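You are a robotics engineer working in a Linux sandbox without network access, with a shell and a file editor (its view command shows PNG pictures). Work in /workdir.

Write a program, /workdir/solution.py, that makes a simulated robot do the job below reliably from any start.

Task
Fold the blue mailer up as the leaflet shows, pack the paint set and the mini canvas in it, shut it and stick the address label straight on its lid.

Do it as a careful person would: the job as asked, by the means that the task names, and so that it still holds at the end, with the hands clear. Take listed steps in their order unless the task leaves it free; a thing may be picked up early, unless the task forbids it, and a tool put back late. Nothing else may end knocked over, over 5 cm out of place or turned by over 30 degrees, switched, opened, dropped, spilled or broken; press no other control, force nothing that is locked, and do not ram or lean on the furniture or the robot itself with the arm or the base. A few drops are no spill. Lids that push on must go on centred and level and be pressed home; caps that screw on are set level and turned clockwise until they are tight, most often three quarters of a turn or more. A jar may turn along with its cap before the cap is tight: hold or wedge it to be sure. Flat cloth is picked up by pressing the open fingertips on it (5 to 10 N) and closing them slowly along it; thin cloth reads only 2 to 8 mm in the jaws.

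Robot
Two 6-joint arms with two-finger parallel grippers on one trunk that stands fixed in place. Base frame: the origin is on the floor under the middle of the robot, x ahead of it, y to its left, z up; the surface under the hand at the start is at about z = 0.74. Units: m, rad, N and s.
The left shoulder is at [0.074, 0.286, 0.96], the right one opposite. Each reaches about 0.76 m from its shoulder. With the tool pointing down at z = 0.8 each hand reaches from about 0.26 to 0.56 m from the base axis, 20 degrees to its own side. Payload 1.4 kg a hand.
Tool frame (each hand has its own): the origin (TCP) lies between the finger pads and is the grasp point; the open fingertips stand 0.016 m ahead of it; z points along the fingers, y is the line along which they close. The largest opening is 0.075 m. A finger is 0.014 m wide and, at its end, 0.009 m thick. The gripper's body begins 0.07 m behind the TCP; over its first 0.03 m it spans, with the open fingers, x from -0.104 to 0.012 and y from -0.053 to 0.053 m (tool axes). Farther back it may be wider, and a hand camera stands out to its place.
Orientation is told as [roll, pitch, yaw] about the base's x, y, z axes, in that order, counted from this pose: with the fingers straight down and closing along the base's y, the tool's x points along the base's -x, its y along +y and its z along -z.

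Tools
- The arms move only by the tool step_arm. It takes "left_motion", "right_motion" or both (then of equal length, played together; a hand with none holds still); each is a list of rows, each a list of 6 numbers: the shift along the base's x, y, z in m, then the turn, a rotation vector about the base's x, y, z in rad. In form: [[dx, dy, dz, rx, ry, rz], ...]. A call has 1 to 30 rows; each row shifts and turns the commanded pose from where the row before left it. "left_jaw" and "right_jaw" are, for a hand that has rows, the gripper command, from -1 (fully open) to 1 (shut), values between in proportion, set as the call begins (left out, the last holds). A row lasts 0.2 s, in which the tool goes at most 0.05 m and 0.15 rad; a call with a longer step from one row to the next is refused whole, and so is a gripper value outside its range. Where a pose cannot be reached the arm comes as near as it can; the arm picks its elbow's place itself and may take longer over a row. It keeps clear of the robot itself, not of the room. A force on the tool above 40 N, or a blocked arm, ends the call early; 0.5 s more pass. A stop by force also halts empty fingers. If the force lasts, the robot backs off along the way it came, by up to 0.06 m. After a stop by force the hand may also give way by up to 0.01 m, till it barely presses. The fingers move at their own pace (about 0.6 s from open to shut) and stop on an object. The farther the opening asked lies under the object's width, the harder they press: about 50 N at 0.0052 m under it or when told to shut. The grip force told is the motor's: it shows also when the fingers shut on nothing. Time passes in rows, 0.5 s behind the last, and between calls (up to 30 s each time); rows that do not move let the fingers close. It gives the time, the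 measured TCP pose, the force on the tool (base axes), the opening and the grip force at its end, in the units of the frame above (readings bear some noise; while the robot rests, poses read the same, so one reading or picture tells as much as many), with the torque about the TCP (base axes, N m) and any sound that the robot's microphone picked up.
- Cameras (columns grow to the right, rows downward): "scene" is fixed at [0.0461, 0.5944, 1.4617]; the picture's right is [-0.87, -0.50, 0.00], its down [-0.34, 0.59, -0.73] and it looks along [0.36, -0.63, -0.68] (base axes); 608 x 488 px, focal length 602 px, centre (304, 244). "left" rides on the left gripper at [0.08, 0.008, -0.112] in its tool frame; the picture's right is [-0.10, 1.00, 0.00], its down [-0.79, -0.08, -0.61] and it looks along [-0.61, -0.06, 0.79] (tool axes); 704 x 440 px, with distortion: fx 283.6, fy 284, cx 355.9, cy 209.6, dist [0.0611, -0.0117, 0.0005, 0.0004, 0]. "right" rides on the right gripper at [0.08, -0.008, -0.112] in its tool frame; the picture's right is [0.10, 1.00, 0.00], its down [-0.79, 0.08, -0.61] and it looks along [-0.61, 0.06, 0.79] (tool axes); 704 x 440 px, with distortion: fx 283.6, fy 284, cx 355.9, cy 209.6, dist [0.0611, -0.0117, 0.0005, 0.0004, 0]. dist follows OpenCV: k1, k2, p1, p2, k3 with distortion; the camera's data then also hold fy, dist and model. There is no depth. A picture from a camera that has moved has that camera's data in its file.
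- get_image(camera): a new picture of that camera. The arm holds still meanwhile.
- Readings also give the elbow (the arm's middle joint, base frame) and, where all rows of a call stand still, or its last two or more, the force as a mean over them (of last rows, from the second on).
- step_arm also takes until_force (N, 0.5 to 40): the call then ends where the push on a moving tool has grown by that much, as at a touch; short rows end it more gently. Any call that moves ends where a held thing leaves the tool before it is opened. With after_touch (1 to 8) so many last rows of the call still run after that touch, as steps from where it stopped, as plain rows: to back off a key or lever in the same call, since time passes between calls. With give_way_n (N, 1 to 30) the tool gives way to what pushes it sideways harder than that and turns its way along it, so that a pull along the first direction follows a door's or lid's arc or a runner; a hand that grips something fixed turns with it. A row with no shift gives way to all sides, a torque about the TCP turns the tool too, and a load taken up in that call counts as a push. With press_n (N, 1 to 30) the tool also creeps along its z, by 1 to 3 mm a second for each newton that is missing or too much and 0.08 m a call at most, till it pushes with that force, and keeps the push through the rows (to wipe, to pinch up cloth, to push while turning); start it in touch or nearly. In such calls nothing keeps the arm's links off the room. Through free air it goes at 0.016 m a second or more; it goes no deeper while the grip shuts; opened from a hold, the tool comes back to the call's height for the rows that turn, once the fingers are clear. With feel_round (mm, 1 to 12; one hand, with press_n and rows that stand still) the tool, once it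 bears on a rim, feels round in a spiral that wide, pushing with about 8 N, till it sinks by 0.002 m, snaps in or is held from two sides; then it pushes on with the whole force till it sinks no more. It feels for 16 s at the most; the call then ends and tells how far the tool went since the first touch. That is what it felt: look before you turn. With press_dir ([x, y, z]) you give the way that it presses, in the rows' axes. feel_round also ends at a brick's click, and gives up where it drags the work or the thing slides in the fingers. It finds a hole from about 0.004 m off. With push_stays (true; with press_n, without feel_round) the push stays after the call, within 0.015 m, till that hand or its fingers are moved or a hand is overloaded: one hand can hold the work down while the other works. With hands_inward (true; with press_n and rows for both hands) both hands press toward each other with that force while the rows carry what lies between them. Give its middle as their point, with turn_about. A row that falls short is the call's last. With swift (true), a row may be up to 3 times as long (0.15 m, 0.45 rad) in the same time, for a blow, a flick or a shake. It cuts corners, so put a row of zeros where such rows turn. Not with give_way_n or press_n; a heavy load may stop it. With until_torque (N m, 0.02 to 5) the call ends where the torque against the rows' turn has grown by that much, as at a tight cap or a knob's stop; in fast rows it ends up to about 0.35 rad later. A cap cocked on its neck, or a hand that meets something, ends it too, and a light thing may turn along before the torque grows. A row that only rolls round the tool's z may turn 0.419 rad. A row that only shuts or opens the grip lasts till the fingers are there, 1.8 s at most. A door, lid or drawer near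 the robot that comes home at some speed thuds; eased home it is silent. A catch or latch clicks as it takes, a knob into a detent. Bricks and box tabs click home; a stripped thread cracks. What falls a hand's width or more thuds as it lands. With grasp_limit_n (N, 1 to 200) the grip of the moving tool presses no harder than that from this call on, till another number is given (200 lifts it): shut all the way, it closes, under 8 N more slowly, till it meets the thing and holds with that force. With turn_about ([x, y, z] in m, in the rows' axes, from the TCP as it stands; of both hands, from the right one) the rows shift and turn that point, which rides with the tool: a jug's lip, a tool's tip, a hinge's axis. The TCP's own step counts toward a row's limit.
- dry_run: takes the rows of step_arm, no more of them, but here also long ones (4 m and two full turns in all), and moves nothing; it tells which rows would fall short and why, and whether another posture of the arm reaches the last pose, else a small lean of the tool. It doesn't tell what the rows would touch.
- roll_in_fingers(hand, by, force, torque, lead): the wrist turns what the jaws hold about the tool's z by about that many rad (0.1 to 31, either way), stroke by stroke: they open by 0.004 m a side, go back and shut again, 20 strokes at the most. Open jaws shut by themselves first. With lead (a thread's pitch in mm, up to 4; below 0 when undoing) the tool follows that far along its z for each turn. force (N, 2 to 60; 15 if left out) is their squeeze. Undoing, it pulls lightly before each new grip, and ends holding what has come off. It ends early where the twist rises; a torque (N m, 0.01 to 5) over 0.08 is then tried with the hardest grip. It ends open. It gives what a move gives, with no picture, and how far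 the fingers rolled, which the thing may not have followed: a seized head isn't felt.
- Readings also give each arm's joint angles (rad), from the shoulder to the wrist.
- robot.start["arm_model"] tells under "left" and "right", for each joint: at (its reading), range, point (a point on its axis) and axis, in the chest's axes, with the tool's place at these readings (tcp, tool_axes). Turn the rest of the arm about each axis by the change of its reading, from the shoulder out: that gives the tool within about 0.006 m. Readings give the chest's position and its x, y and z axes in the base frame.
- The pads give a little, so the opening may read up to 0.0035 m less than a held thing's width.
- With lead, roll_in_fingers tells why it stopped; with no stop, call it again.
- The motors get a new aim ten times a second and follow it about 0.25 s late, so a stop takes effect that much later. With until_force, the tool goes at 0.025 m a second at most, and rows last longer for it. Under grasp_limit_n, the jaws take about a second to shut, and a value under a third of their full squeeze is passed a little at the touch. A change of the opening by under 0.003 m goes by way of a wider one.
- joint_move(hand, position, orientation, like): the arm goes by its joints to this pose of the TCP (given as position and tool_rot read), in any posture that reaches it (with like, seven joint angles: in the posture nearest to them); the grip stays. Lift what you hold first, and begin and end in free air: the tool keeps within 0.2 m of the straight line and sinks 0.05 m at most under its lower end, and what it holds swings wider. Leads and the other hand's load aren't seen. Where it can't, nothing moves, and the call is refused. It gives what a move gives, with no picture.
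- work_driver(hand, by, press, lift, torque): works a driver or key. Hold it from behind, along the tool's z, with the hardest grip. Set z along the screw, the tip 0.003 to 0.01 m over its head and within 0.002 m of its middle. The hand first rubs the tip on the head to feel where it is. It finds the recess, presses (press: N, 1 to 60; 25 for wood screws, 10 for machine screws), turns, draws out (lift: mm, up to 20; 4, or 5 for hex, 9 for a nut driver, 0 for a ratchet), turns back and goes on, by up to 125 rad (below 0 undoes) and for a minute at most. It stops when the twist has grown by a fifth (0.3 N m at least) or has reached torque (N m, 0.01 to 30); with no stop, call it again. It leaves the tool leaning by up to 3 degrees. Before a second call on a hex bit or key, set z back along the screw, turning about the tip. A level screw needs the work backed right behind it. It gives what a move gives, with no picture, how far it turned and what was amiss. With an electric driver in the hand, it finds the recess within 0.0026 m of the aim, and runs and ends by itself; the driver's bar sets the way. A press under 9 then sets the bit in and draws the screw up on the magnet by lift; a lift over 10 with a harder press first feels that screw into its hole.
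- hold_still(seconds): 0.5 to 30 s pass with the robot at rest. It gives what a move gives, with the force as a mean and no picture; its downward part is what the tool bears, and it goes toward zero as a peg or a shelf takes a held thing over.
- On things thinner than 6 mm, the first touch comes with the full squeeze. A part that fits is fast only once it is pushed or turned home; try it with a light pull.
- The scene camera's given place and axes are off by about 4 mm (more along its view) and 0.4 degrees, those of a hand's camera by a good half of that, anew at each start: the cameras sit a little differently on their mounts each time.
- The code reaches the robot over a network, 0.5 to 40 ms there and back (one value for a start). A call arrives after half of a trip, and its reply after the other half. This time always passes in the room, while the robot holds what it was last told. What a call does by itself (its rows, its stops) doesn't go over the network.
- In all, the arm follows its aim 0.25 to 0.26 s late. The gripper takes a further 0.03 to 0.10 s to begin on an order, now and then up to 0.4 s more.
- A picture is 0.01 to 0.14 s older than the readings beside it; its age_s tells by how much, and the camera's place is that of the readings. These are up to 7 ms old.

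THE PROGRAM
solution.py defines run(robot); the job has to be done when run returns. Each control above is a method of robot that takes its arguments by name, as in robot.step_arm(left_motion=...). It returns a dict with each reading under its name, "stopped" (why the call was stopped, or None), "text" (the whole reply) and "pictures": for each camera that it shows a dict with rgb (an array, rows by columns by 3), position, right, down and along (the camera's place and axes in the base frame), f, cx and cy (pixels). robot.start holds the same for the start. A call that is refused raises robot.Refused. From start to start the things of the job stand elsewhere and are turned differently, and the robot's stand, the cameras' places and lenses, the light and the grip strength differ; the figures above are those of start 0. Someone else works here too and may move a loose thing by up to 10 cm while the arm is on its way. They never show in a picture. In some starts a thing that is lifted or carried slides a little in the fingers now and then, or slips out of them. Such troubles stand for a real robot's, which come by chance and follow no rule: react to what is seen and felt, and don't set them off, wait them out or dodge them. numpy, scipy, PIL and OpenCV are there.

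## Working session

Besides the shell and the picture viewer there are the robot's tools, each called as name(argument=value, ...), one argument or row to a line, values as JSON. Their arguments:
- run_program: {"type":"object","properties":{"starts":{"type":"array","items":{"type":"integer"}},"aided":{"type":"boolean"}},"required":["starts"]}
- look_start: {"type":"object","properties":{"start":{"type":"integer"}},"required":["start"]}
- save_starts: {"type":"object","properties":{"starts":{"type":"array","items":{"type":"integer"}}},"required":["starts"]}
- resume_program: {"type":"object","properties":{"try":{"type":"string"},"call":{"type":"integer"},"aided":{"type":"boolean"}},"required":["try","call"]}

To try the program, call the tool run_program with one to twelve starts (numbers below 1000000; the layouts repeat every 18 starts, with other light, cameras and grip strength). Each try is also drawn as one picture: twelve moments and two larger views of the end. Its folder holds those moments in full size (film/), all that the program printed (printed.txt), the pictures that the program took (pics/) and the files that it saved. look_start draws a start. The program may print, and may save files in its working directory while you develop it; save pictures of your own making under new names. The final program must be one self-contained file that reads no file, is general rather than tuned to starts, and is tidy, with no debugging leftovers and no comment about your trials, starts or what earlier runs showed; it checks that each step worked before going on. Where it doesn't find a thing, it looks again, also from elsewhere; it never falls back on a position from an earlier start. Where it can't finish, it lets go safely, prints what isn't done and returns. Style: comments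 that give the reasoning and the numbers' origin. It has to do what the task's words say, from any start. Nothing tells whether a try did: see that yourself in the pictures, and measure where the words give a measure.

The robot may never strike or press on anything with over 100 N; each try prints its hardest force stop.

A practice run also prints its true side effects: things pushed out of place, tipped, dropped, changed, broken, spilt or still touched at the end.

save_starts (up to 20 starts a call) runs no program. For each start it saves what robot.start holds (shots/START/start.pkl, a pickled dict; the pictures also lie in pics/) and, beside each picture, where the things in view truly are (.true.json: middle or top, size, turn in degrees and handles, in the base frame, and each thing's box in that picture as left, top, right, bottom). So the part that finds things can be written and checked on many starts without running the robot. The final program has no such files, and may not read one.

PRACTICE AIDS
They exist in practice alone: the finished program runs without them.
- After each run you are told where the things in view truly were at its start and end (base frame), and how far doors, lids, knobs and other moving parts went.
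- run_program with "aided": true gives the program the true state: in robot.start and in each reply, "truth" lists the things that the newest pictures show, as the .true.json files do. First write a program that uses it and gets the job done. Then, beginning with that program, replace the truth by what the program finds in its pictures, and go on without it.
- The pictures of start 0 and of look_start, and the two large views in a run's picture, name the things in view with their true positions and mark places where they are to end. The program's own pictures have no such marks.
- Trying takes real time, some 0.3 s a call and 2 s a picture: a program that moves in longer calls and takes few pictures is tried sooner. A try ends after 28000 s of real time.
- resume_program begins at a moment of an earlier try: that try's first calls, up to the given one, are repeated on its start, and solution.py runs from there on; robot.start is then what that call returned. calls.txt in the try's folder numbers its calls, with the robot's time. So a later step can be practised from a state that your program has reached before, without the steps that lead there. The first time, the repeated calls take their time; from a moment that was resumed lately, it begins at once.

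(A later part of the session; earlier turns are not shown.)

```bash
cd /workdir; cat src/ORDER; wc -l src/*.py; cat b; cat l; cat f; cat e55.py; cat x.py | head -80
```

```text
kin
see
hand
arm
blank
things
survey
mailer
sight
plan
bench
fold
pack
job
   237 src/arm.py
   390 src/bench.py
   146 src/blank.py
    38 src/dev.py
   586 src/fold.py
    92 src/hand.py
    44 src/job.py
   185 src/kin.py
   136 src/mailer.py
   295 src/pack.py
   312 src/plan.py
    80 src/see.py
   286 src/sight.py
   117 src/survey.py
    94 src/things.py
  3038 total
#!/bin/bash
# b eN [run mark]
e=$1; shift; cat x.py $e.py > /tmp/exp.py; python3 build.py /tmp/exp.py "$@"
#!/bin/bash
# l RUN : tidy log
sed 's/np.float64//g; s/\(\.[0-9][0-9][0-9]\)[0-9]\{5,\}/\1/g; s/  */ /g; s/the force on the tool passed its limit//; s/(the readings are from after.*//; s/The microphone[^:]*://g' runs/$1/out.txt
#!/bin/bash
# f PATTERN [NNN]: filtered log
./o $2 | grep -E "^## |Trouble:|Error|$1" | sed 's/ \[-*0\.[0-9]*, -*0\.[0-9]*\] -*[0-9]*\.0//; s/the force on the tool passed its limit//; s/runs\///' | cut -c1-${W:-140}
_survey,_do,_look=Bench.survey,Bench.do,Rig.look
def survey(b):
    b.G=np.eye(4); b.stage=0; _survey(b); LOOKS.append(dict(scene=b.rig.scene,things=[t.T for t in b.things]))
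    if aided(b):
        B,_=true_mailer(b,0); b.G=b.mailer.T@inv(B)
        for t in b.things: debug_found(b,t)
def do(b,steps):
    keep(b,'abcdefghijklmnop'[b.stage]); b.stage+=1
    try: _do(b,steps)
    except Trouble: keep(b,'z'); raise
def look(rig,name):
    c=_look(rig,name); c.n=rig.robot.n; return c
Bench.survey,Bench.do,Rig.look=survey,do,look

def short(n):
    w=n[12:].split(); s={'left':-1,'right':1}.get(w[0])
    k=' '.join(w[1:] if s else w); k={'front wall':'front','back wall':'back','tuck flap':'tuck','lid wing':'wing','outer wall':'outer','wall top':'top','inner wall':'inner'}.get(k,k)
    return (k,s) if s else k
def nm(k): return k.replace(' ','') if isinstance(k,str) else k[0].replace(' ear','E')+'+-'[k[1]<0]
def debug(*a): print(*[round(float(v),3) if isinstance(v,(float,np.floating)) else v for v in a])
def aided(b): return 'blue mailer' in b.rig.robot.truth
def sounds(b):
    r=b.rig.robot; k=getattr(r,'heard',0) if 'heard' in r.__dict__ else 0; r.heard=len(r.log)
    return ' '.join(l for _,_,x in r.log[k:] for l in x.get('text','').splitlines() if 'sound' in l.lower() or 'click' in l.lower())
def debug_look(b,arm,*a):
    debug('  ',*a,(tip_of(inv(b.mailer.T)@arm.now())*1000).round(1),arm.force.round(0),b.rig.robot.angles())
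LOOKS=[]
def true_mailer(b,since):
    r=b.rig.robot; m=r.truth['blue mailer']; yaw=np.radians(m['yaw']); B=b.mailer.T
    if np.cos(yaw)*B[0,0]+np.sin(yaw)*B[1,0]<0: yaw+=np.pi
    return b.G@on_table(*m['centre'][:2],yaw),{short(n):t['now'] for n,t in r.truth.items() if 'now' in t and t['n']>=since}
def debug_fit(b,fit,count):
    import sys
    r=b.rig.robot; e=''; rec=dict(cams=[(s.camera.n,s.camera.arm.hand if s.camera.arm else 'scene',s.calibrated,np.packbits(s.camera.hidden)) for s in fit.sights],before=(mailer_of(fit.expected).T,mailer_of(fit.expected).angles),fit=(fit.mailer.T,fit.mailer.angles),loose=[n for n,l in zip(NAMES,fit.loose) if l],count=count,n=r.n,by=sys._getframe(2).f_code.co_qualname)
    ch=' '.join(f'{nm(k)}={v:.0f}' for k,v in fit.mailer.angles.items() if k in rec['loose'] or abs(v-rec['before'][1][k])>8)
    if aided(b):
        T,A=true_mailer(b,r.n-1); d=inv(T)@fit.mailer.T; true=Mailer(T,fit.mailer.angles|A); rec.update(after=(T,true.angles),seen=list(A),tilt=r.truth['blue mailer']['tilt'],G=b.G)
        p=1000*np.linalg.norm(d[:2,3]); y=np.degrees(yaw_of(d))
        bad=[f'{nm(k)}:{true.slope(k):.0f}/{fit.mailer.slope(k):.0f}' for k in A if k[0]!='top' and abs(true.slope(k)-fit.mailer.slope(k))>8 and not (k[0]=='inner' and true.locked(k[1]) and fit.mailer.locked(k[1]))]
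        if p>4 or abs(y)>2: bad.insert(0,f'pos {p:.0f},{y:.0f}')
        e=('ERR '+' '.join(bad) if bad else '')+' | '+r.angles()+(f" tilt {rec['tilt']}" if rec['tilt']>2 else '')
    LOOKS.append(rec); debug('   look',count,f'{fit.misfit:.2f}',fit.mailer.T[:2,3].round(3),round(np.degrees(yaw_of(fit.mailer.T))),ch,'?'+','.join(map(nm,fit.open_questions())) if fit.open_questions() else '',e,sounds(b))
def debug_found(b,thing):
    r=b.rig.robot; t=[v for n,v in r.truth.items() if n.endswith(thing.name) and 'centre' in v]; p=apply(inv(b.mailer.T),thing.T[:3,3])*1000
    debug('   find',thing.name,p.round(),'packed'*int(thing.packed),*([((thing.T[:3,3]-apply(b.G,t[0]['centre']))*1000).round()[:2],round((np.degrees(yaw_of(inv(b.G)@thing.T))-t[0]['yaw']+45)%90-45),t[0]['tilt'] or '',r.n-t[0]['n']] if t else []))
def keep(b,name):
    mark(b.rig,name,B=b.mailer.T,G=b.G,angles=b.mailer.angles,heights=b.room.heights.astype(np.float16),table=b.room.table,things=[t.T for t in b.things],packed=[t.packed for t in b.things]); print('  t',round(b.rig.reply['t']),'cpu',round(time.process_time()))
def label_note(b,arm,*a):
    r=b.rig.robot; t=r.truth.get('address label'); M=b.mailer.T
    if t: debug('  ',*a,(tip_of(inv(M)@arm.now())*1000).round(),round(arm.opening*1000,1),(apply(inv(M)@b.G,t['centre'])*1000).round(),round((t['yaw']-np.degrees(yaw_of(inv(b.G)@M)))%180,1),t['tilt'],r.n-t['n'],sounds(b))
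def ang(b,*names): return [b.rig.robot.truth.get('blue mailer '+n,{}).get('now') for n in names]
def debug_side(b,arm,side,*a):
    s='right ' if side>0 else 'left '
    debug('  ',*a,ang(b,s+'outer wall',s+'wall top',s+'inner wall'),round(arm.opening*1000,1),round(arm.squeeze),round(arm.force[2]),sounds(b))
def debug_lid(b,arm,*a):
    M=b.mailer.T; T=inv(M)@arm.now(); y=T[:3,1]*np.sign(T[1,1])
    debug('  ',*a,ang(b,'back wall','lid','tuck flap','left lid wing','right lid wing','front wall'),((tip_of(T)+y*arm.opening/2)*1000).round()[1:],(arm.force@M[:3,:3]).round(),round(arm.opening*1000),round(arm.squeeze),(apply(inv(M)@b.G,b.rig.robot.truth['blue mailer']['centre'])*1000).round()[:2] if aided(b) else '',sounds(b))
```

```bash
cd /workdir; cat src/plan.py
```

```text
class Room:
    """The table and how far each point above it is from the things that stand there."""
    CELL = 0.007
    CORNER = np.array([0.0, -0.77, TABLE])
    SHAPE, LEVELS = (130, 220), 80

    def __init__(self, heights, table):
        self.heights, self.table = heights, table
        layers = [self.cells() + level * self.CELL * EZ for level in range(self.LEVELS)]

        def field(distance):
            return np.dstack([np.float32(distance(points)) for points in layers])

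        plate = field(trunk_distance)
        # What else each kind of thing must keep off: a hand that works alone has the other arm parked beside it.
        # The shelf's size includes the margin that the robot keeps with its hands, which the card doesn't need.
        self.robot = {"card": plate + 0.012, "hand": plate} | {
            hand: np.minimum(plate, field(lambda p: box_distance(p, pose([0.19, -side * 0.41, 1.17]), [0.18, 0.085, 0.21])))
            for hand, side in zip(HANDS, (1, -1))}
        self.set_things([])

    @classmethod
    def unseen(cls):
        """The room before it is mapped: the table's loose things are up to 0.08 m high, leaflets stand at its back."""
        x = cls.cells()[..., 0]
        return cls(np.clip(3 * (x - 0.48), 0.08, 0.35), x > 0)

    @classmethod
    def mapped(cls, views, blank, boxes):
        """From pictures of the table with the flat blank and some known loose things on it."""
        cells = cls.cells()
        wood, free = [camera.shows("wood") for camera in views], [1 - camera.hidden for camera in views]

        def shows_table(z):
            """Whether about half of the pictures show the table behind each cell at this height."""
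            seen, in_view = (sum(table_map(camera, np.float32(image), cls.CELL, cls.CORNER[:2], cls.SHAPE, TABLE + z)
                                 for camera, image in zip(views, images)) for images in (wood, free))
            # From afar, parts of the robot that aren't masked hide much, so the near pictures have their own say.
            return (seen > 0.9) & ((seen > 0.42 * in_view) | (mosaic(views, wood, cls.CELL, cls.CORNER[:2], cls.SHAPE, TABLE + z) > 0.5))

        bare = ndimage.binary_opening(shows_table(0), np.ones((3, 3)))
        # The table is square to the robot; its front and its left end are where most of the wood stops.
        rows, columns = np.flatnonzero(bare.sum(1) > 25), np.flatnonzero(bare.sum(0) > 15)
        table = np.zeros(cls.SHAPE, bool)
        table[rows[0] + 1:, :columns[-1]] = True
        flat = apply(inv(blank), cells)
        known = bare | ~table | np.array([[cv2.pointPolygonTest(OUTLINE.astype(np.float32), p[:2], True) > -0.012
                                           for p in row] for row in flat])
        for T, half in boxes:
            known |= (np.abs(apply(inv(T), cells))[..., :2] < half[:2] + 0.012 + half[2]).all(-1)
        known = ~ndimage.binary_opening(~known, np.ones((3, 3)), border_value=1)
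        # Where no table shows past a thing, it is a leaflet, which leans back by 1 in 3.
        behind = cells[..., 0] - np.maximum.accumulate(np.where(known, cells[..., 0], 0), 0)
        heights = np.where(known, 0, np.minimum(0.01 + 3 * behind, 0.4))
        for z in np.arange(0.22, 0.01, -0.02):
            heights[~known & shows_table(z)] = z
        # Shadows make low patches: small ones, and some beside the loose things.
        patches, count = ndimage.label(heights > 0)
        shadow = (ndimage.maximum(heights, patches, range(count + 1)) < 0.045) & (np.bincount(patches.ravel()) < 60)
        heights[shadow[patches]] = 0
        for T, half in boxes:
            heights[(heights < 0.045) & (np.abs(apply(inv(T), cells))[..., :2] < half[:2] + 0.045).all(-1)] = 0
        return cls(heights, table)

    @classmethod
    def cells(cls):
        return np.dstack([*(np.indices(cls.SHAPE) * cls.CELL + cls.CORNER[:2, None, None]), np.full(cls.SHAPE, TABLE)])

    def set_things(self, boxes):
        """Adds loose things, each a pose and its half sizes, to what stands fixed."""
        heights = self.heights.copy()
        for T, half in boxes:
            under = (np.abs(apply(inv(T), self.cells()))[..., :2] < half[:2]).all(-1)
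            heights[under] = np.maximum(heights[under], T[2, 3] + half[2] - TABLE)
        free = (np.arange(self.LEVELS) + 0.5) * self.CELL > heights[..., None]
        field = np.float32((ndimage.distance_transform_edt(free) - 0.5) * self.CELL)
        self.fields = {kind: np.minimum(field, near).ravel() for kind, near in self.robot.items()}

    def index(self, points, axis):
        cell = ((points[..., axis] - self.CORNER[axis]) / self.CELL + 0.5).astype(np.int32)
        return np.clip(cell, 0, (*self.SHAPE, self.LEVELS)[axis] - 1)

    def gap(self, balls, kind="hand"):
        flat = (self.index(balls, 0) * self.SHAPE[1] + self.index(balls, 1)) * self.LEVELS + self.index(balls, 2)
        return (self.fields[kind][flat] - balls[..., 3]).min(-1)

    def bears(self, points):
        return self.table[self.index(points, 0), self.index(points, 1)].all(-1)


# A clearance of GOOD covers what the arms' calibration and their sag leave open; under TIGHT nothing is tried.
GOOD, TIGHT = 0.014, 0.005


class Way:
    """One hand's part in a step: key poses in the mailer's frame, the first of them in free air."""

    def __init__(self, poses, shape, how, cost=0.0, presses=False, only=None, shared=(slice(None),)):
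        self.poses, self.shape, self.how, self.cost = np.array(poses), shape, how, cost
        self.presses = presses   # on the card, so that the table must be under its last pose
        self.only = only         # the arm that it is for, if not for both
        self.shared = shared     # for each duty of the other hand, the poses at which it is there too

    def clearance(self, arm, stations, room, alone):
        T = stations[:, None] @ self.poses
        gap = np.where((room.bears(T[:, -1:, :3, 3]) | (not self.presses)) & (self.only in (None, arm)), 1.0, -1.0)
        for k in range(len(self.poses)):
            ok = gap > TIGHT
            gap[ok] = np.minimum(gap[ok], arm.reach(T[ok, k]))
        for k in range(len(self.poses)):
            ok = gap > TIGHT
            balls = arm.kin.shape(T[ok, k], self.shape[OUTERMOST])
            gap[ok] = np.minimum(gap[ok], room.gap(balls, arm.hand if alone else "hand"))
        return gap


class Step:
    """Something to be done to the mailer. It offers ways for the working hand and for one that holds."""
    name = ""
    support = [(0, 0)]   # places on the blank (mm) that need the table under them
    loose = ()           # the creases that it changes
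    opening = 0.03       # of the jaws, to let go if it fails
    failures = ()        # the arm, the way and the station of each try that didn't work

    def ways(self, m):
        raise NotImplementedError

    def duties(self, m):
        """For each thing that the other hand has to do in turn, the holds that would serve."""
        return []

    def states(self, m):
        return [m]

    def sequel(self, m):
        """Steps of which one has to be possible afterwards at the same station, and the mailer as they find it."""
        return [], m


class Choice:
    """The best way of doing a step, for each of many places of the mailer (stations)."""

    def __init__(self, step, bench, m=None):
        self.step, self.m, self.room, self.arms = step, m or bench.mailer.own(), bench.room, bench.arms
        self.ways, self.duties, self.hand_gaps = step.ways(self.m), step.duties(self.m), {}
        steps, after = step.sequel(self.m)
        self.sequel = [Choice(later, bench, after) for later in steps]
        self.here = bench.mailer.T
        self.weigh(self.here[None])

    def weigh(self, stations):
        step, m, room, self.stations = self.step, self.m, self.room, stations
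        self.space = np.where(room.bears(placed(stations, np.pad(step.support, ((0, 0), (0, 2))) / 1000)), 1.0, -1.0)
        # The card may come nearer to things than a hand may, and where it lies already it has room.
        lying = np.where(np.abs(stations - self.here).max((1, 2)) < 1e-6, 1, rims_gap(m.rims(), stations, room))
        swept = [state.rims()[np.abs(state.rims() - m.rims()).max(1) > 0.001] for state in step.states(m)]
        for gap in [lying] + [rims_gap(rims, stations, room) for rims in swept if len(rims)]:
            self.space = np.minimum(self.space, gap + 0.008)
        self.work = self.values(self.ways, self.space > TIGHT, not self.duties)
        for arm, how, T in step.failures:
            # What has failed at about this station is left as a last resort, and that arm is trusted less there.
            near = np.linalg.norm((stations - T)[:, :2] @ [[0.1, 0], [0, 0], [0, 0], [0, 1]], axis=(1, 2)) < 0.04
            share = np.where(near, np.array([[0.15 if way.how == how else 0.7] for way in self.ways] or 1), 1)
            values = self.work[self.arms.index(arm)]
            values[:] = np.minimum(values, TIGHT + share * (values - TIGHT))
        by_arm, self.holding = self.work.max(1), []
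        for holds in self.duties:
            self.holding.append(self.values(holds, by_arm.max(0) > TIGHT, False))
            by_arm = np.minimum(by_arm, self.holding[-1].max(1)[::-1])
        self.value = by_arm.max(0)
        for later in self.sequel:
            later.weigh(stations)
        if self.sequel:
            self.value = np.minimum(self.value, np.max([later.value for later in self.sequel], 0))

    def values(self, ways, wanted, alone):
        """Clearance less cost, by arm, way and station."""
        out = np.full((2, max(1, len(ways)), len(wanted)), -1, np.float32)
        for (a, arm), (w, way) in itertools.product(enumerate(self.arms), enumerate(ways)):
            gap = np.minimum(way.clearance(arm, self.stations[wanted], self.room, alone), self.space[wanted])
            out[a, w, wanted] = np.minimum(gap, 2 * GOOD) - way.cost
        return out

    def best(self, k):
        """At one station: the value, the working arm and its way, the other arm and its hold for each duty."""
        best = (-1.0,)
        for flat in np.argsort(-self.work[..., k], None)[:24]:
            a, w = np.unravel_index(flat, self.work.shape[:2])
            value, holds = self.work[a, w, k], []
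            for duty in range(len(self.duties)):
                if value > max(best[0], TIGHT):
                    value, hold = self.beside(a, w, duty, k, max(best[0], TIGHT), value)
                    holds.append(hold)
            if value > max(best[0], TIGHT):
                best = (value, self.arms[a], self.ways[w], self.arms[1 - a], *holds)
        if self.sequel and best[0] > TIGHT:
            best = (min(best[0], max(later.best(k)[0] for later in self.sequel)), *best[1:])
        return best

    def beside(self, a, w, duty, k, least, enough):
        """The best hold for a duty beside a way of the working arm, and its value."""
        way, holds, S = self.ways[w], self.duties[duty], self.stations[k]
        poses = way.poses[way.shared[duty]]
        if not holds:
            return -1.0, None
        if (w, duty) not in self.hand_gaps:
            self.hand_gaps[w, duty] = hands_apart(placed(poses, way.shape), placed(np.array([h.poses[-1] for h in holds]), SHUT_HAND))
        hopes = np.minimum(self.holding[duty][1 - a, :, k], self.hand_gaps[w, duty])
        order = np.argsort(-hopes)[:30]
        order = order[hopes[order] > least]
        if not len(order):
            return -1.0, None
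        # The forearms, unlike the hands, lie differently at each station.
        arm, holder, values = self.arms[a], self.arms[1 - a], hopes[order]
        poses, held = S @ poses, S @ np.array([holds[h].poses[-1] for h in order])
        for poses, held in ((poses, held), (arm.commanded(poses), holder.commanded(held))):
            if values.max() > least:
                swept, balls, hand = arm.kin.shape(poses, way.shape, True), holder.kin.shape(held, SHUT_HAND, True), len(SHUT_HAND)
                values = np.min([values, hands_apart(swept[:, hand:], balls), hands_apart(swept[:, :hand], balls[:, hand:])], 0)
        return min(values.max(), enough), holds[order[values.argmax()]]


def hands_apart(swept, others):
    """The room between one arm's balls in some poses and the other's in each of some, less what the robot keeps."""
    swept = swept.reshape(-1, 4)
    small, large = swept[swept[:, 3] < 0.01], swept[swept[:, 3] >= 0.01]
    gaps = cdist(others.reshape(-1, 4)[:, :3], large[:, :3]) - large[:, 3] - 0.003
    gaps = gaps.min(1).reshape(others.shape[:2])
    if len(small):
        distance, nearest = cKDTree(small[:, :3]).query(others[..., :3], distance_upper_bound=0.1)
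        gaps = np.minimum(gaps, distance - np.r_[small[:, 3], 0][nearest] - 0.007)
    return (gaps - others[..., 3]).min(1)


def rims_gap(rims, stations, room):
    """How far points of the mailer are from the things on the table, and from the robot, at each station."""
    return np.concatenate([room.gap(placed(part, rims), "card") for part in np.array_split(stations, len(stations) // 2000 + 1)])


def handles(m):
    """Holds by which the mailer can be slid about: on standing flaps and walls."""
    spots = [("front", u, -84) for u in (-35, 35)] + [("tuck", 0, 232)]
    spots += [(("inner", s), s * 188, 0) for s in (1, -1)] + [(("wing", s), s * 104, 160) for s in (1, -1)]
    spots = [(name, u, v) for name, u, v in spots if 55 < m.slope(name) < 110 and m.at(name, u, v)[2] < 0.075]
    walls = [(("outer", s), s * 125, -15) for s in (1, -1) if m.locked(s)]
    tilts = (0, -18, 18, -36, 36) if len(walls) == 2 else (0, -20, 20) if len(spots) < 4 else (0,)
    ways = []
    for (name, u, v), flip, tilt in itertools.product(spots + walls, (1, -1), tilts):
        # The jaws come down nearer to upright than the flap stands, and turn it that far.
        turn = np.clip(88 - m.slope(name), -8, 18)
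        G, own = m.folded({name: m.angles[name] + turn}).grasping(name, u, v, flip, tilt), [name]
        if name[0] == "outer":
            G = shifted(G, 0.0034 * m.way(name, 0, 0, 1))
            own += [(part, name[1]) for part in ("top", "inner", "front ear", "back ear")]
        poses, width = np.array([shifted(G, -0.055 * G[:3, 2]), G]), 0.028 + 0.001 * abs(turn)
        if m.gap(placed(np.r_[poses, [poses.mean(0)]], hand_shape(width)), own).min() > 0.005:
            # A pull on the front wall could bend it open again while nothing holds it.
            ways.append(Way(poses, hand_shape(width), (name, width), abs(tilt) * 1e-4 + 0.002 * (name == "front")))
    return ways


class Routes:
    """The stations that the mailer can be slid to, with what it takes to get there."""
    STEP = (0.015, 0.015, math.radians(7.5))
    REGRASP = 25   # as costly as so many steps

    def __init__(self, bench):
        m, room = bench.mailer.own(), bench.room
        here = np.r_[bench.mailer.T[:2, 3], yaw_of(bench.mailer.T)]
        spans = [np.arange(min(0, round((low - at) / step)), max(0, round((high - at) / step)) + 1)
                 for at, step, low, high in zip(here, self.STEP, (0.2, -0.34), (0.54, 0.22))] + [np.arange(48)]
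        index = np.stack(np.meshgrid(*spans, indexing="ij"), -1)
        places = here + index.reshape(-1, 3) * self.STEP
        stations = np.array([on_table(0, 0, yaw) for yaw in places[:48, 2]])[index[..., 2].ravel()]
        stations[:, :2, 3] = places[:, :2]
        first = np.flatnonzero(~index.reshape(-1, 3).any(1))[0]
        gap = rims_gap(m.rims(), stations, room)
        middle = placed(stations, np.array([[0, 0.02, 0, 0], [0, 0.06, 0, 0]]))
        free = (gap >= min(0.004, gap[first])) & room.bears(middle)
        free[first] = True
        number = np.where(free, np.cumsum(free) - 1, -1).reshape(index.shape[:3])
        self.stations, self.gap, self.first, n = stations[free], gap[free], number.ravel()[first], free.sum()
        self.grasps = [(arm, way) for arm in bench.rig.arms.values() for way in handles(m)]
        # One layer of the graph for the mailer let go, and one for each grasp.
        padded = np.pad(number, ((1, 1), (1, 1), (0, 0)), constant_values=-1)
        steps = [(np.roll(padded, d, (0, 1, 2))[1:-1, 1:-1][number >= 0], np.linalg.norm(d))
                 for d in itertools.product((-1, 0, 1), repeat=3) if d > (0, 0, 0)]
        near = np.clip(1 - self.gap / 0.015, 0, 2) * 6
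        edges = [(np.zeros(0, np.int32),) * 3]
        for layer, (arm, way) in enumerate(self.grasps, 1):
            reach = way.clearance(arm, self.stations, room, True)
            # Where the mailer lies now, a grasp that is just possible is better than none.
            ok = reach > np.where(np.linalg.norm(self.stations - bench.mailer.T, axis=(1, 2)) < 0.04, TIGHT, 0.01)
            a = np.flatnonzero(ok)
            edges.append((np.int32(a), np.int32(a + layer * n), self.REGRASP * (0.5 + 100 * way.cost) + 0 * a))
            for b, length in steps:
                a = np.flatnonzero(ok & (b >= 0) & ok[b])
                edges.append((np.int32(a + layer * n), np.int32(b[a] + layer * n), length * (1 + near[a] + near[b[a]])))
        a, b, cost = map(np.concatenate, zip(*edges))
        graph = sparse.csr_matrix((cost, (a, b)), shape=(n * (len(self.grasps) + 1),) * 2)
        cost, self.before = dijkstra(graph, False, self.first, True)
        self.cost = cost[:n]

    def first_stroke(self, goal):
        """The grasp and the stations of the first part of the way to a station."""
        nodes, n = [goal], len(self.stations)
        while nodes[-1] != self.first:
            nodes.append(self.before[nodes[-1]])
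        stroke = list(itertools.takewhile(lambda node: node >= n, nodes[-2::-1]))
        return self.grasps[stroke[0] // n - 1], self.stations[np.array(stroke) % n]
```

```bash
cd /workdir; cat src/bench.py; cat src/job.py
```

```text
class Bench:
    """The robot with what it knows of the table and the mailer."""

    def __init__(self, rig):
        self.rig, self.arms = rig, list(rig.arms.values())
        self.room, self.mailer = Room.unseen(), Mailer(np.eye(4))
        self.things = *self.goods, self.label = loose_things()
        self.parking = {arm: parking(arm, rig.scene[:3, 3]) for arm in self.arms}

    def survey(self):
        blank, views = calibrate(self)
        self.mailer, self.rig.scene = Mailer(blank), views[0].T
        for thing in self.things:
            if not thing.find(views):
                raise Trouble(f"the {thing.name} isn't to be seen")
        self.room = Room.mapped(views, blank, [thing.box() for thing in self.things])
        self.note_things()

    def note_things(self, without=None):
        self.room.set_things([thing.box() for thing in self.things if thing is not without and not thing.packed])

    def other(self, arm):
        return self.rig.right if arm is self.rig.left else self.rig.left

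    def clear(self, arm, poses, shape, commands=None):
        """The clearance of each pose from the room, the robot and the mailer."""
        poses, other = np.array(poses), self.other(arm)
        balls = arm.kin.shape(poses, shape)
        gaps = [self.room.gap(balls), self.mailer.gap(balls)]
        for own, others in ((poses, other.aim), (arm.commanded(poses) if commands is None else commands, other.command)):
            beside = other.kin.shape(others, hand_shape(other.opening), True)
            gaps.append([gap_between(b, beside) for b in arm.kin.shape(own, shape, True)])
        return np.min(gaps, 0)

    def travel(self, arm, target, width=None):
        """To a pose through free air: by the joints, lifted and drawn back as far as it takes."""
        kin, shape = arm.kin, np.vstack([hand_shape(max(arm.opening, width or 0)), arm.load])
        command, end = arm.solve(target)
        if kin.margin(end) < 0:
            raise Trouble(f"the {arm.hand} hand can't reach {np.round(target[:3, 3], 3)}")
        start = kin.posture(arm.command)
        start = arm.q if np.isnan(start).any() else start
        share = np.linspace(0, 1, 21)
        joints = start + share[:, None] * (end - start)
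        direct = [kin.forward(q)[0] for q in joints]
        corrections = np.array([between(arm.aim @ inv(direct[0]), target @ inv(command), s) for s in share])
        bulge = np.minimum(1, 5 * np.minimum(share, 1 - share))
        best = (-np.inf, None)
        for up, back, out in DETOURS:
            bent = kin.posture(np.array([shifted(T, b * np.array([-back, arm.side * out, up]))
                                         for b, T in zip(bulge, direct)]))
            if np.isnan(bent).any():
                continue
            bent = np.clip(bent, np.minimum(joints, kin.range[:, 0] + 0.06), np.maximum(joints, kin.range[:, 1] - 0.06))
            path = np.array([kin.forward(q)[0] for q in bent])
            gaps = self.clear(arm, corrections @ path, shape, path)
            spare = (gaps - np.minimum(0.02, np.interp(share, [0, 0.2, 0.8, 1], [gaps[0], 0.02, 0.02, gaps[-1]]))).min()
            if spare > best[0] + 0.002 and bent[1:-1, 2].min() > 0.5:
                best = (spare, path)
            if best[0] > -0.002:
                break
        if best[0] < -0.018:
            raise Trouble(f"the {arm.hand} hand finds no free way")
        rows = [arm.correction(kin.posture(T)) @ T for T in thinned(best[1], 0.25)[:-1]]
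        self.rig.play({arm: rows + [target]}, None if width is None else {arm: width})
        self.rig.settle(arm)

    def park(self, *arms):
        for arm in arms or self.arms:
            if np.linalg.norm(arm.aim - self.parking[arm]) > 0.01:
                self.travel(arm, self.parking[arm])

    def look(self, arm, *loose, stay=False, thorough=False):
        """Brings the mailer's state up to date, from more places if need be; loose are the creases just worked on.

        Tells whether the pictures have left nothing open.
        """
        expected, near = self.mailer, self.mailer.at("floor", 0, 40)
        views, scenes = [], []
        for count in range(5):
            views.append(Sight(self.rig.look(arm.hand), near))
            scenes.append(Sight(self.rig.look("scene"), near))
            scene = max(scenes, key=lambda sight: (sight.votes > 0).sum())
            fit = Fit([scene] + views[-3:], expected, loose)
            if fit.misfit > 0.8:
                fit = max(fit, Fit(fit.sights, expected, loose if count < 2 else NAMES, wide=True), key=lambda f: f.score)
            debug_fit(self, fit, count)
            if fit.misfit < 0.8:
                self.mailer, near = fit.mailer, fit.mailer.at("floor", 0, 40)
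                if stay or count > 1 or not (fit.open_questions() or thorough and count == 0):
                    # What counts is where things are for the hands, so the fixed camera follows theirs by degrees.
                    self.rig.scene = between(scene.calibrated, scene.camera.T, 0.5 * (fit.misfit < 0.6))
                    return not fit.open_questions()
            if stay:
                break
            if not self.other(arm).retreat:
                with contextlib.suppress(Trouble):
                    self.park(self.other(arm))
                arm = self.other(arm) if count == 2 else arm
            self.view(arm, fit.open_questions(), views)
        if fit.misfit > 1.2:
            raise Trouble("the mailer can't be made out")
        self.mailer = fit.mailer
        return False

    def view(self, arm, wanted, earlier):
        """Takes the hand to where its camera sees some panels well, and from another side than before."""
        m, wanted = self.mailer, NAMES if "floor" in wanted else wanted or NAMES
        target = np.mean([apply(m.frame(name), EDGES[name].mean(0)) for name in wanted], 0) / 2 + m.at("floor", 0, 0, 30) / 2
        options = []
        for *angles, distance in itertools.product(range(-90, 91, 45), (-25, 0, 25, 45), (-25, 0, 25), (0.24, 0.29)):
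            axes = attitude(arm, *angles)
            # The middle of what the fingers leave free of the picture lies 17 degrees off their direction.
            eye = target - distance * axes @ [-0.29, 0, 0.96]
            T = pose(eye - axes @ arm.mount[:3, 3], axes)
            if arm.room(T) > 0.012 and self.clear(arm, [T], OPEN_HAND)[0] > 0.035:
                weights = marks_seen(eye, 60, state_of(m)[None])[2][0]
                seen = sum(math.sqrt(weights[MARK_PANEL == NAMES.index(name)].sum()) for name in wanted)
                apart = min((np.linalg.norm(unit(eye - target) - unit(sight.eye - target)) for sight in earlier), default=1)
                options.append((seen * (0.4 + min(apart, 0.6)) / (1 + rows_between(arm.aim, T, 0.25) / 100), len(options), T))
        for *_, T in sorted(options, reverse=True)[:4]:
            with contextlib.suppress(Trouble):
                return self.travel(arm, T)
        self.park(arm)

    def slide(self, arm, way, stations):
        """Takes hold of the mailer and slides it through some stations."""
        rig, start, width = self.rig, stations[0], way.how[1]
        above, grasp = way.poses
        self.park(self.other(arm))
        self.travel(arm, start @ above, width)
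        rig.move({arm: start @ grasp}, speed=0.1)
        rig.grip({arm: 0}, grasp_limit_n=30)
        if 0.001 < arm.opening < 0.013:
            rig.play({arm: thinned([shifted(S @ grasp, 0.006 * EZ) for S in stations] + [stations[-1] @ grasp], 0.12)})
            self.mailer = self.mailer.moved(stations[-1])
        rig.grip({arm: width})
        rig.move({arm: self.mailer.T @ above}, speed=0.15)

    def arrange(self, steps):
        """Slides the mailer, if need be, to where one of some steps can be done; gives that step and its plan."""
        for attempt in range(8):
            choices = [Choice(step, self) for step in steps]
            here, step = max(((c.best(0), c.step) for c in choices), key=lambda o: o[0][0])
            if here[0] > (GOOD if attempt == 0 else 0.009):
                return step, here[1:]
            routes = Routes(self)
            reached = np.flatnonzero(np.isfinite(routes.cost))
            # A sample of the stations will do; it is densest near by.
            odds = np.random.default_rng(attempt).random(len(reached)) * (routes.cost[reached] + 20)
            reached = reached[np.argsort(np.where(reached == routes.first, 0, odds))[:2500]]
            for choice in choices:
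                choice.weigh(routes.stations[reached])
            # A station counts by the steps that it serves well, less the trouble of getting there.
            worth = lambda value: np.where(value > TIGHT, np.minimum(value / (1.5 * GOOD), 1) ** 2, 0)
            total = lambda worths: worths.max(0) + 0.25 * worths.sum(0)
            hope = total(np.array([worth(c.value) for c in choices])) - routes.cost[reached] / 300
            best = (-np.inf, None, None)
            for k in np.argsort(-hope)[:400]:
                if hope[k] < best[0] + 0.03:
                    break
                values = np.array([c.best(k)[0] for c in choices])
                score = total(worth(values)) - routes.cost[reached[k]] / 300
                if values.max() > TIGHT and score > best[0]:
                    best = (score, reached[k], values)
            if best[1] is None:
                if self.make_room(0.25):
                    continue
                raise Trouble("there is no room to " + steps[0].name)
            if best[1] == routes.first:
                return step, here[1:]
            debug('station', routes.stations[best[1]][:2, 3], round(math.degrees(yaw_of(routes.stations[best[1]]))), best[2] * 1000, routes.cost[best[1]])
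            (arm, way), stations = routes.first_stroke(best[1])
            debug('   slide', arm.hand, way.how[0], len(stations))
            try:
                self.slide(arm, way, stations)
            except Trouble as trouble:
                debug('!!', trouble)
                self.withdraw([arm])
            self.look(arm)
        raise Trouble("the mailer can't be brought into place to " + steps[0].name)

    def do(self, steps):
        """Does some steps in the order that their places suggest, each until the mailer shows that it has worked."""
        tries = dict.fromkeys(steps, 0)
        while steps := [step for step in steps if not step.done(self.mailer, tries[step])]:
            step = max(steps, key=tries.get)
            if tries[step] >= 5:
                raise Trouble("it didn't work to " + step.name)
            step, (arm, way, holder, *holds) = self.arrange(steps)
            debug('--', step.name, arm.hand, way.how, *[hold.how for hold in holds])
            tries[step] += 1
            step.failures += ((arm, way.how, self.mailer.T),)
            try:
                if not holds:
                    self.park(holder)
                step.run(self, arm, way, holder, *holds)
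            except Trouble as trouble:
                debug('!!', trouble)
                self.withdraw([arm, holder], step.opening)
                self.look(arm, *step.loose, thorough=True)

    def grasps_on(self, thing):
        """For each arm and tilt of the hand with which a thing can be picked up: the clearance and the grasp."""
        self.note_things(without=thing)
        found = {}
        # The jaws square a thing up that lies a little askew between them.
        for arm, tilt, flip, skew in itertools.product(self.arms, (0, -12, 12, -24, 24, -36, 36), (1, -1), (0, -0.25, 0.25)):
            G = thing.T @ pose(axes=rot(skew * EZ)) @ thing.grasp(flip, tilt)
            way = Way([shifted(G, 0.075 * EZ), G], hand_shape(2 * thing.half[1] + 0.02), None)
            gap = min(way.clearance(arm, np.eye(4)[None], self.room, True)[0],
                      self.mailer.gap(placed(way.poses, upper(way.shape, 0.006))).min() + 0.004)
            gap = min(gap, 0.01) if skew else gap
            if gap > found.get((arm, tilt), (TIGHT,))[0]:
                found[arm, tilt] = (gap, G)
        self.note_things()
        return found

    def find_again(self, thing, arm):
        """Looks for a thing where it should be; if it isn't there, all over the table and in the box."""
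        cameras = [self.rig.look(name) for name in (arm.hand, "scene")]
        if not thing.find(cameras, thing.T, 0.11):
            self.park()
            cameras = [self.rig.look("scene")]
            for seeker in self.arms:
                for T in overviews(seeker):
                    with contextlib.suppress(Trouble):
                        self.travel(seeker, T)
                        cameras.append(self.rig.look(seeker.hand))
                self.park(seeker)
            in_box = [shifted(self.mailer.T, (CARD + level) * EZ) for level in (0, self.goods[0].height)]
            if not (any(thing.find(cameras, T, 0.04) for T in in_box if thing in self.goods) or thing.find(cameras)):
                raise Trouble(f"the {thing.name} isn't to be seen")
        thing.packed = (np.abs(apply(inv(self.mailer.T), thing.T[:3, 3])[:2]) < [0.05, 0.025]).all()
        self.note_things()
        debug_found(self, thing)

    def find_stuck_label(self, arm):
        """Looks for the label on the lid, a second time with the hands out of the way. Tells if it is there."""
        lid = shifted(self.mailer.T, HEIGHT / 1000 * EZ)
        for again in (False, True):
            if again:
                self.park()
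                self.view(arm, ["lid"], [])
            if self.label.stuck.find([self.rig.look(name) for name in (arm.hand, "scene")], lid, 0.05):
                return True
        return False

    def confirm(self, thing, arm):
        """Looks at a thing from close by before it is touched; gives the small change of its pose."""
        before, hovering = thing.T, arm.aim
        self.find_again(thing, arm)
        change = inv(before) @ thing.T
        change = change @ pose(axes=rot(np.pi * (change[0, 0] < 0) * EZ))
        if np.linalg.norm(change[:3, 3]) > 0.015 or abs(yaw_of(change)) > 0.15 or np.linalg.norm(arm.aim - hovering) > 0.01:
            raise Trouble(f"the {thing.name} has been moved")
        return before @ change @ inv(before)

    def carry(self, thing, arm, flip, tilt, goal):
        """Picks a thing up and sets it down at goal; 0.075 m up, it passes over the box's walls."""
        rig, width = self.rig, 2 * thing.half[1]
        _, G = self.grasps_on(thing).get((arm, tilt), (0, None))
        if G is None:
            raise Trouble(f"the {thing.name} can't be got at")
        self.travel(arm, shifted(G, 0.075 * EZ), min(0.075, width + 0.024))
        G = self.confirm(thing, arm) @ G
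        rig.move({arm: [shifted(G, 0.04 * EZ), G]}, speed=0.1)
        rig.play({arm: [arm.aim] * 5}, {arm: 0}, grasp_limit_n=30)

        def held():
            return abs(arm.opening - width + 0.001) < 0.004

        try:
            if held():
                rig.move({arm: shifted(G, 0.075 * EZ)}, speed=0.12)
                arm.load = placed(inv(G) @ thing.T, np.pad(np.vstack([thing.outline, thing.outline / 2]), ((0, 0), (0, 2))))
            self.note_things(without=thing)
            # If the way to the goal turns out to be barred, the thing is put back where it was.
            for place, G in ((goal, goal @ thing.grasp(flip, tilt)), (thing.T, G)):
                with contextlib.suppress(Trouble):
                    if held():
                        self.travel(arm, shifted(G, 0.075 * EZ))
                    if held():
                        rig.move({arm: shifted(G, 0.015 * EZ)}, speed=0.1)
                        rig.move({arm: G}, speed=0.04)
                if not held():
                    raise Trouble(f"the {thing.name} isn't in the hand")
                if np.linalg.norm(tip_of(arm.now()) - tip_of(G)) < 0.012:
                    break
                rig.move({arm: shifted(arm.aim, max(0, G[2, 3] + 0.075 - arm.aim[2, 3]) * EZ)}, speed=0.1)
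            rig.grip({arm: width + 0.008})
            rig.move({arm: shifted(G, 0.075 * EZ)}, speed=0.12)
            thing.T = place
        finally:
            arm.load = arm.load[:0]
            self.find_again(thing, arm)

    def move_aside(self, thing):
        """Carries a thing that is in the way to the edge of where the hands reach."""
        thing.moved_aside = True
        for _ in range(3):
            grasps = self.grasps_on(thing)
            self.note_things(without=thing)
            places = np.array([on_table(x, y, yaw) for x, y, yaw in itertools.product(
                np.arange(0.22, 0.56, 0.02), np.arange(-0.6, 0.6, 0.02), np.radians(np.arange(0, 180, 30)))])
            rim = np.pad(np.vstack([thing.outline * 1.3, thing.outline * [0, 1.8]]), ((0, 0), (0, 2)))
            spots = placed(places, rim)
            free = np.minimum(self.room.gap(spots, "card"), self.mailer.gap(spots) - 0.03)
            places = places[self.room.bears(spots) & (free > 0.02)]
            # The mailer is worked on midway between the shoulders.
            far = np.minimum(np.abs(places[:, 1, 3] + 0.05), 0.42) - 0.1 * np.linalg.norm(places[:, :2, 3] - thing.T[:2, 3], axis=1)
            best = (-np.inf,)
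            for ((arm, tilt), (gap, _)), flip in itertools.product(grasps.items(), (1, -1)):
                G = thing.grasp(flip, tilt)
                gaps = Way([shifted(G, 0.075 * EZ), G], OPEN_HAND, None).clearance(arm, places, self.room, True)
                worth = np.where(gaps > GOOD, far + 5 * min(gap, GOOD) + np.minimum(gaps, 0.03) - 5e-4 * abs(tilt), -np.inf)
                if len(worth) and worth.max() > best[0]:
                    best = (worth.max(), arm, flip, tilt, places[worth.argmax()])
            self.note_things()
            if len(best) == 1:
                return
            debug('aside', thing.name, thing.T[:2, 3], best[1].hand, best[2:4], best[4][:2, 3])
            try:
                self.park(self.other(best[1]))
                return self.carry(thing, *best[1:])
            except Trouble as trouble:
                debug('!!', trouble)
                self.withdraw([best[1]])

    def make_room(self, within):
        """Moves the thing aside that is nearest to the mailer, if any is within some distance."""
        gaps = {thing: self.mailer.gap(placed(thing.T, np.pad(along_outline(thing.outline, 0.01), ((0, 0), (0, 1)))))
                for thing in self.goods if not thing.moved_aside and not thing.packed}
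        near = [thing for thing in sorted(gaps, key=gaps.get) if gaps[thing] < within]
        for thing in near[:1]:
            self.move_aside(thing)
        return bool(near)

    def withdraw(self, arms, opening=0.03):
        """Lets go, draws the hands back out the way their fingers point, as far as they can, and parks them."""
        for arm in arms:
            arm.retreat = None
        for arm in arms:
            with contextlib.suppress(Trouble):
                if arm.aim[2, 3] < TABLE + 0.2:
                    self.rig.move({arm: arm.now()}, speed=0.1)
        for arm in sorted(arms, key=lambda arm: arm.opening > 0.001):
            if arm.aim[2, 3] < TABLE + 0.2:
                with contextlib.suppress(Trouble):
                    if 0.001 < arm.opening < opening:
                        self.rig.grip({arm: opening})
                        self.rig.move({arm: arm.now()}, speed=0.1)
                options = [shifted(arm.aim, length * unit(up * EZ - arm.aim[:3, 2]))
                           for length in (0.11, 0.08, 0.05, 0.02) for up in (0, 0.4, 1, 10)]
                with contextlib.suppress(Trouble, StopIteration):
                    self.rig.move({arm: next(T for T in options if arm.room(T) > 0.002)}, speed=0.1)
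        for arm in list(arms) * 2:
            with contextlib.suppress(Trouble):
                self.park(arm)

    def press(self, arm, hold, force, first=True):
        """Holds the mailer down with shut fingertips; if this comes first, the other hand makes way."""
        above, T = self.mailer.T @ hold.poses
        other = self.other(arm)
        beside = other.kin.shape(other.aim, OPEN_HAND, True)
        if first and min(gap_between(arm.kin.shape(P, SHUT_HAND, True), beside) for P in (above, T)) < 0.05:
            self.park(other)
        self.travel(arm, above, 0)
        self.rig.move({arm: shifted(T, -0.012 * T[:3, 2])}, speed=0.15)
        self.rig.move({arm: [shifted(T, -0.003 * EZ), arm.loaded(T, -force * EZ)]}, speed=0.06)
        arm.retreat = [T, above]

    def let_go(self, arm):
        way, arm.retreat = arm.retreat, None
        self.rig.move({arm: way}, speed=0.15)


# Ways round: how far up, back to the robot and out to the arm's own side; the shortest first.
DETOURS = sorted(itertools.product((0, 0.03, 0.06, 0.1, 0.15), (0, 0.04, 0.08, -0.04), (0, 0.06, 0.12)),
                 key=np.linalg.norm)


def thinned(poses, speed):
    """Rows at a steady speed along closely spaced poses."""
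    length = np.cumsum([0] + [rows_between(A, B, speed) + 1e-6 for A, B in zip(poses, poses[1:])])
    places = np.interp(np.linspace(0, length[-1], math.ceil(length[-1]) + 1)[1:], length, np.arange(len(poses)))
    return [between(poses[min(int(s), len(poses) - 2)], poses[min(int(s), len(poses) - 2) + 1],
                    s - min(int(s), len(poses) - 2)) for s in places]


def stages(bench):
    """The job as groups of steps; within a group the order is free.

    Flaps are easiest to crease while the blank lies flat, so those of the later pictures are creased first.
    """
    sides = (1, -1)
    creases = [Crease("front", 59.2, (-30, 30), 162, 90, 12), Crease("tuck", 52.3, (-25, 25))]
    creases += [Crease(("top", side), 64.7, (-22, 22)) for side in sides]
    creases += [Crease(("wing", side), 51, (163.7,), 159) for side in sides]
    paint_set, canvas = bench.goods
    labels = [StickLabel(bench, turn) for turn in (0, 180)]
    return [creases, [Ear("front", side) for side in sides], [BackWall()], [Ear("back", side) for side in sides],
            [RollOver(side) for side in sides], [BendTuck()],
            [Pack(bench, paint_set, 0)], [Pack(bench, canvas, paint_set.height)],
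            [Shut(labels)], labels, [SmoothLabel(bench)]]


def faults(bench):
    """What the last pictures show to be wrong with the finished parcel."""
    m, label = bench.mailer, bench.label
    askew = abs((math.degrees(yaw_of(inv(m.T) @ label.stuck.T)) + 45) % 90 - 45)
    checks = {"the lid has come open": m.slope("lid") < 170, "the label isn't on the lid": not label.packed,
              f"the label is {askew:.0f} degrees askew": askew > 5}
    return [fault for fault, found in checks.items() if found]


def run(robot):
    bench = Bench(Rig(robot))
    left = stages(bench)
    try:
        bench.survey()
        while bench.make_room(0.03):
            pass
        while left:
            bench.do(left[0])
            del left[0]
        print("; ".join(faults(bench)) or "The mailer is folded, packed, shut and labelled.")
    except (Trouble, robot.Refused) as trouble:
        names = dict.fromkeys(step.name for steps in left for step in steps)
        print(f"Stopped because {trouble}. Not done: {', '.join(names)}.")
    finally:
        bench.withdraw(bench.arms)
```

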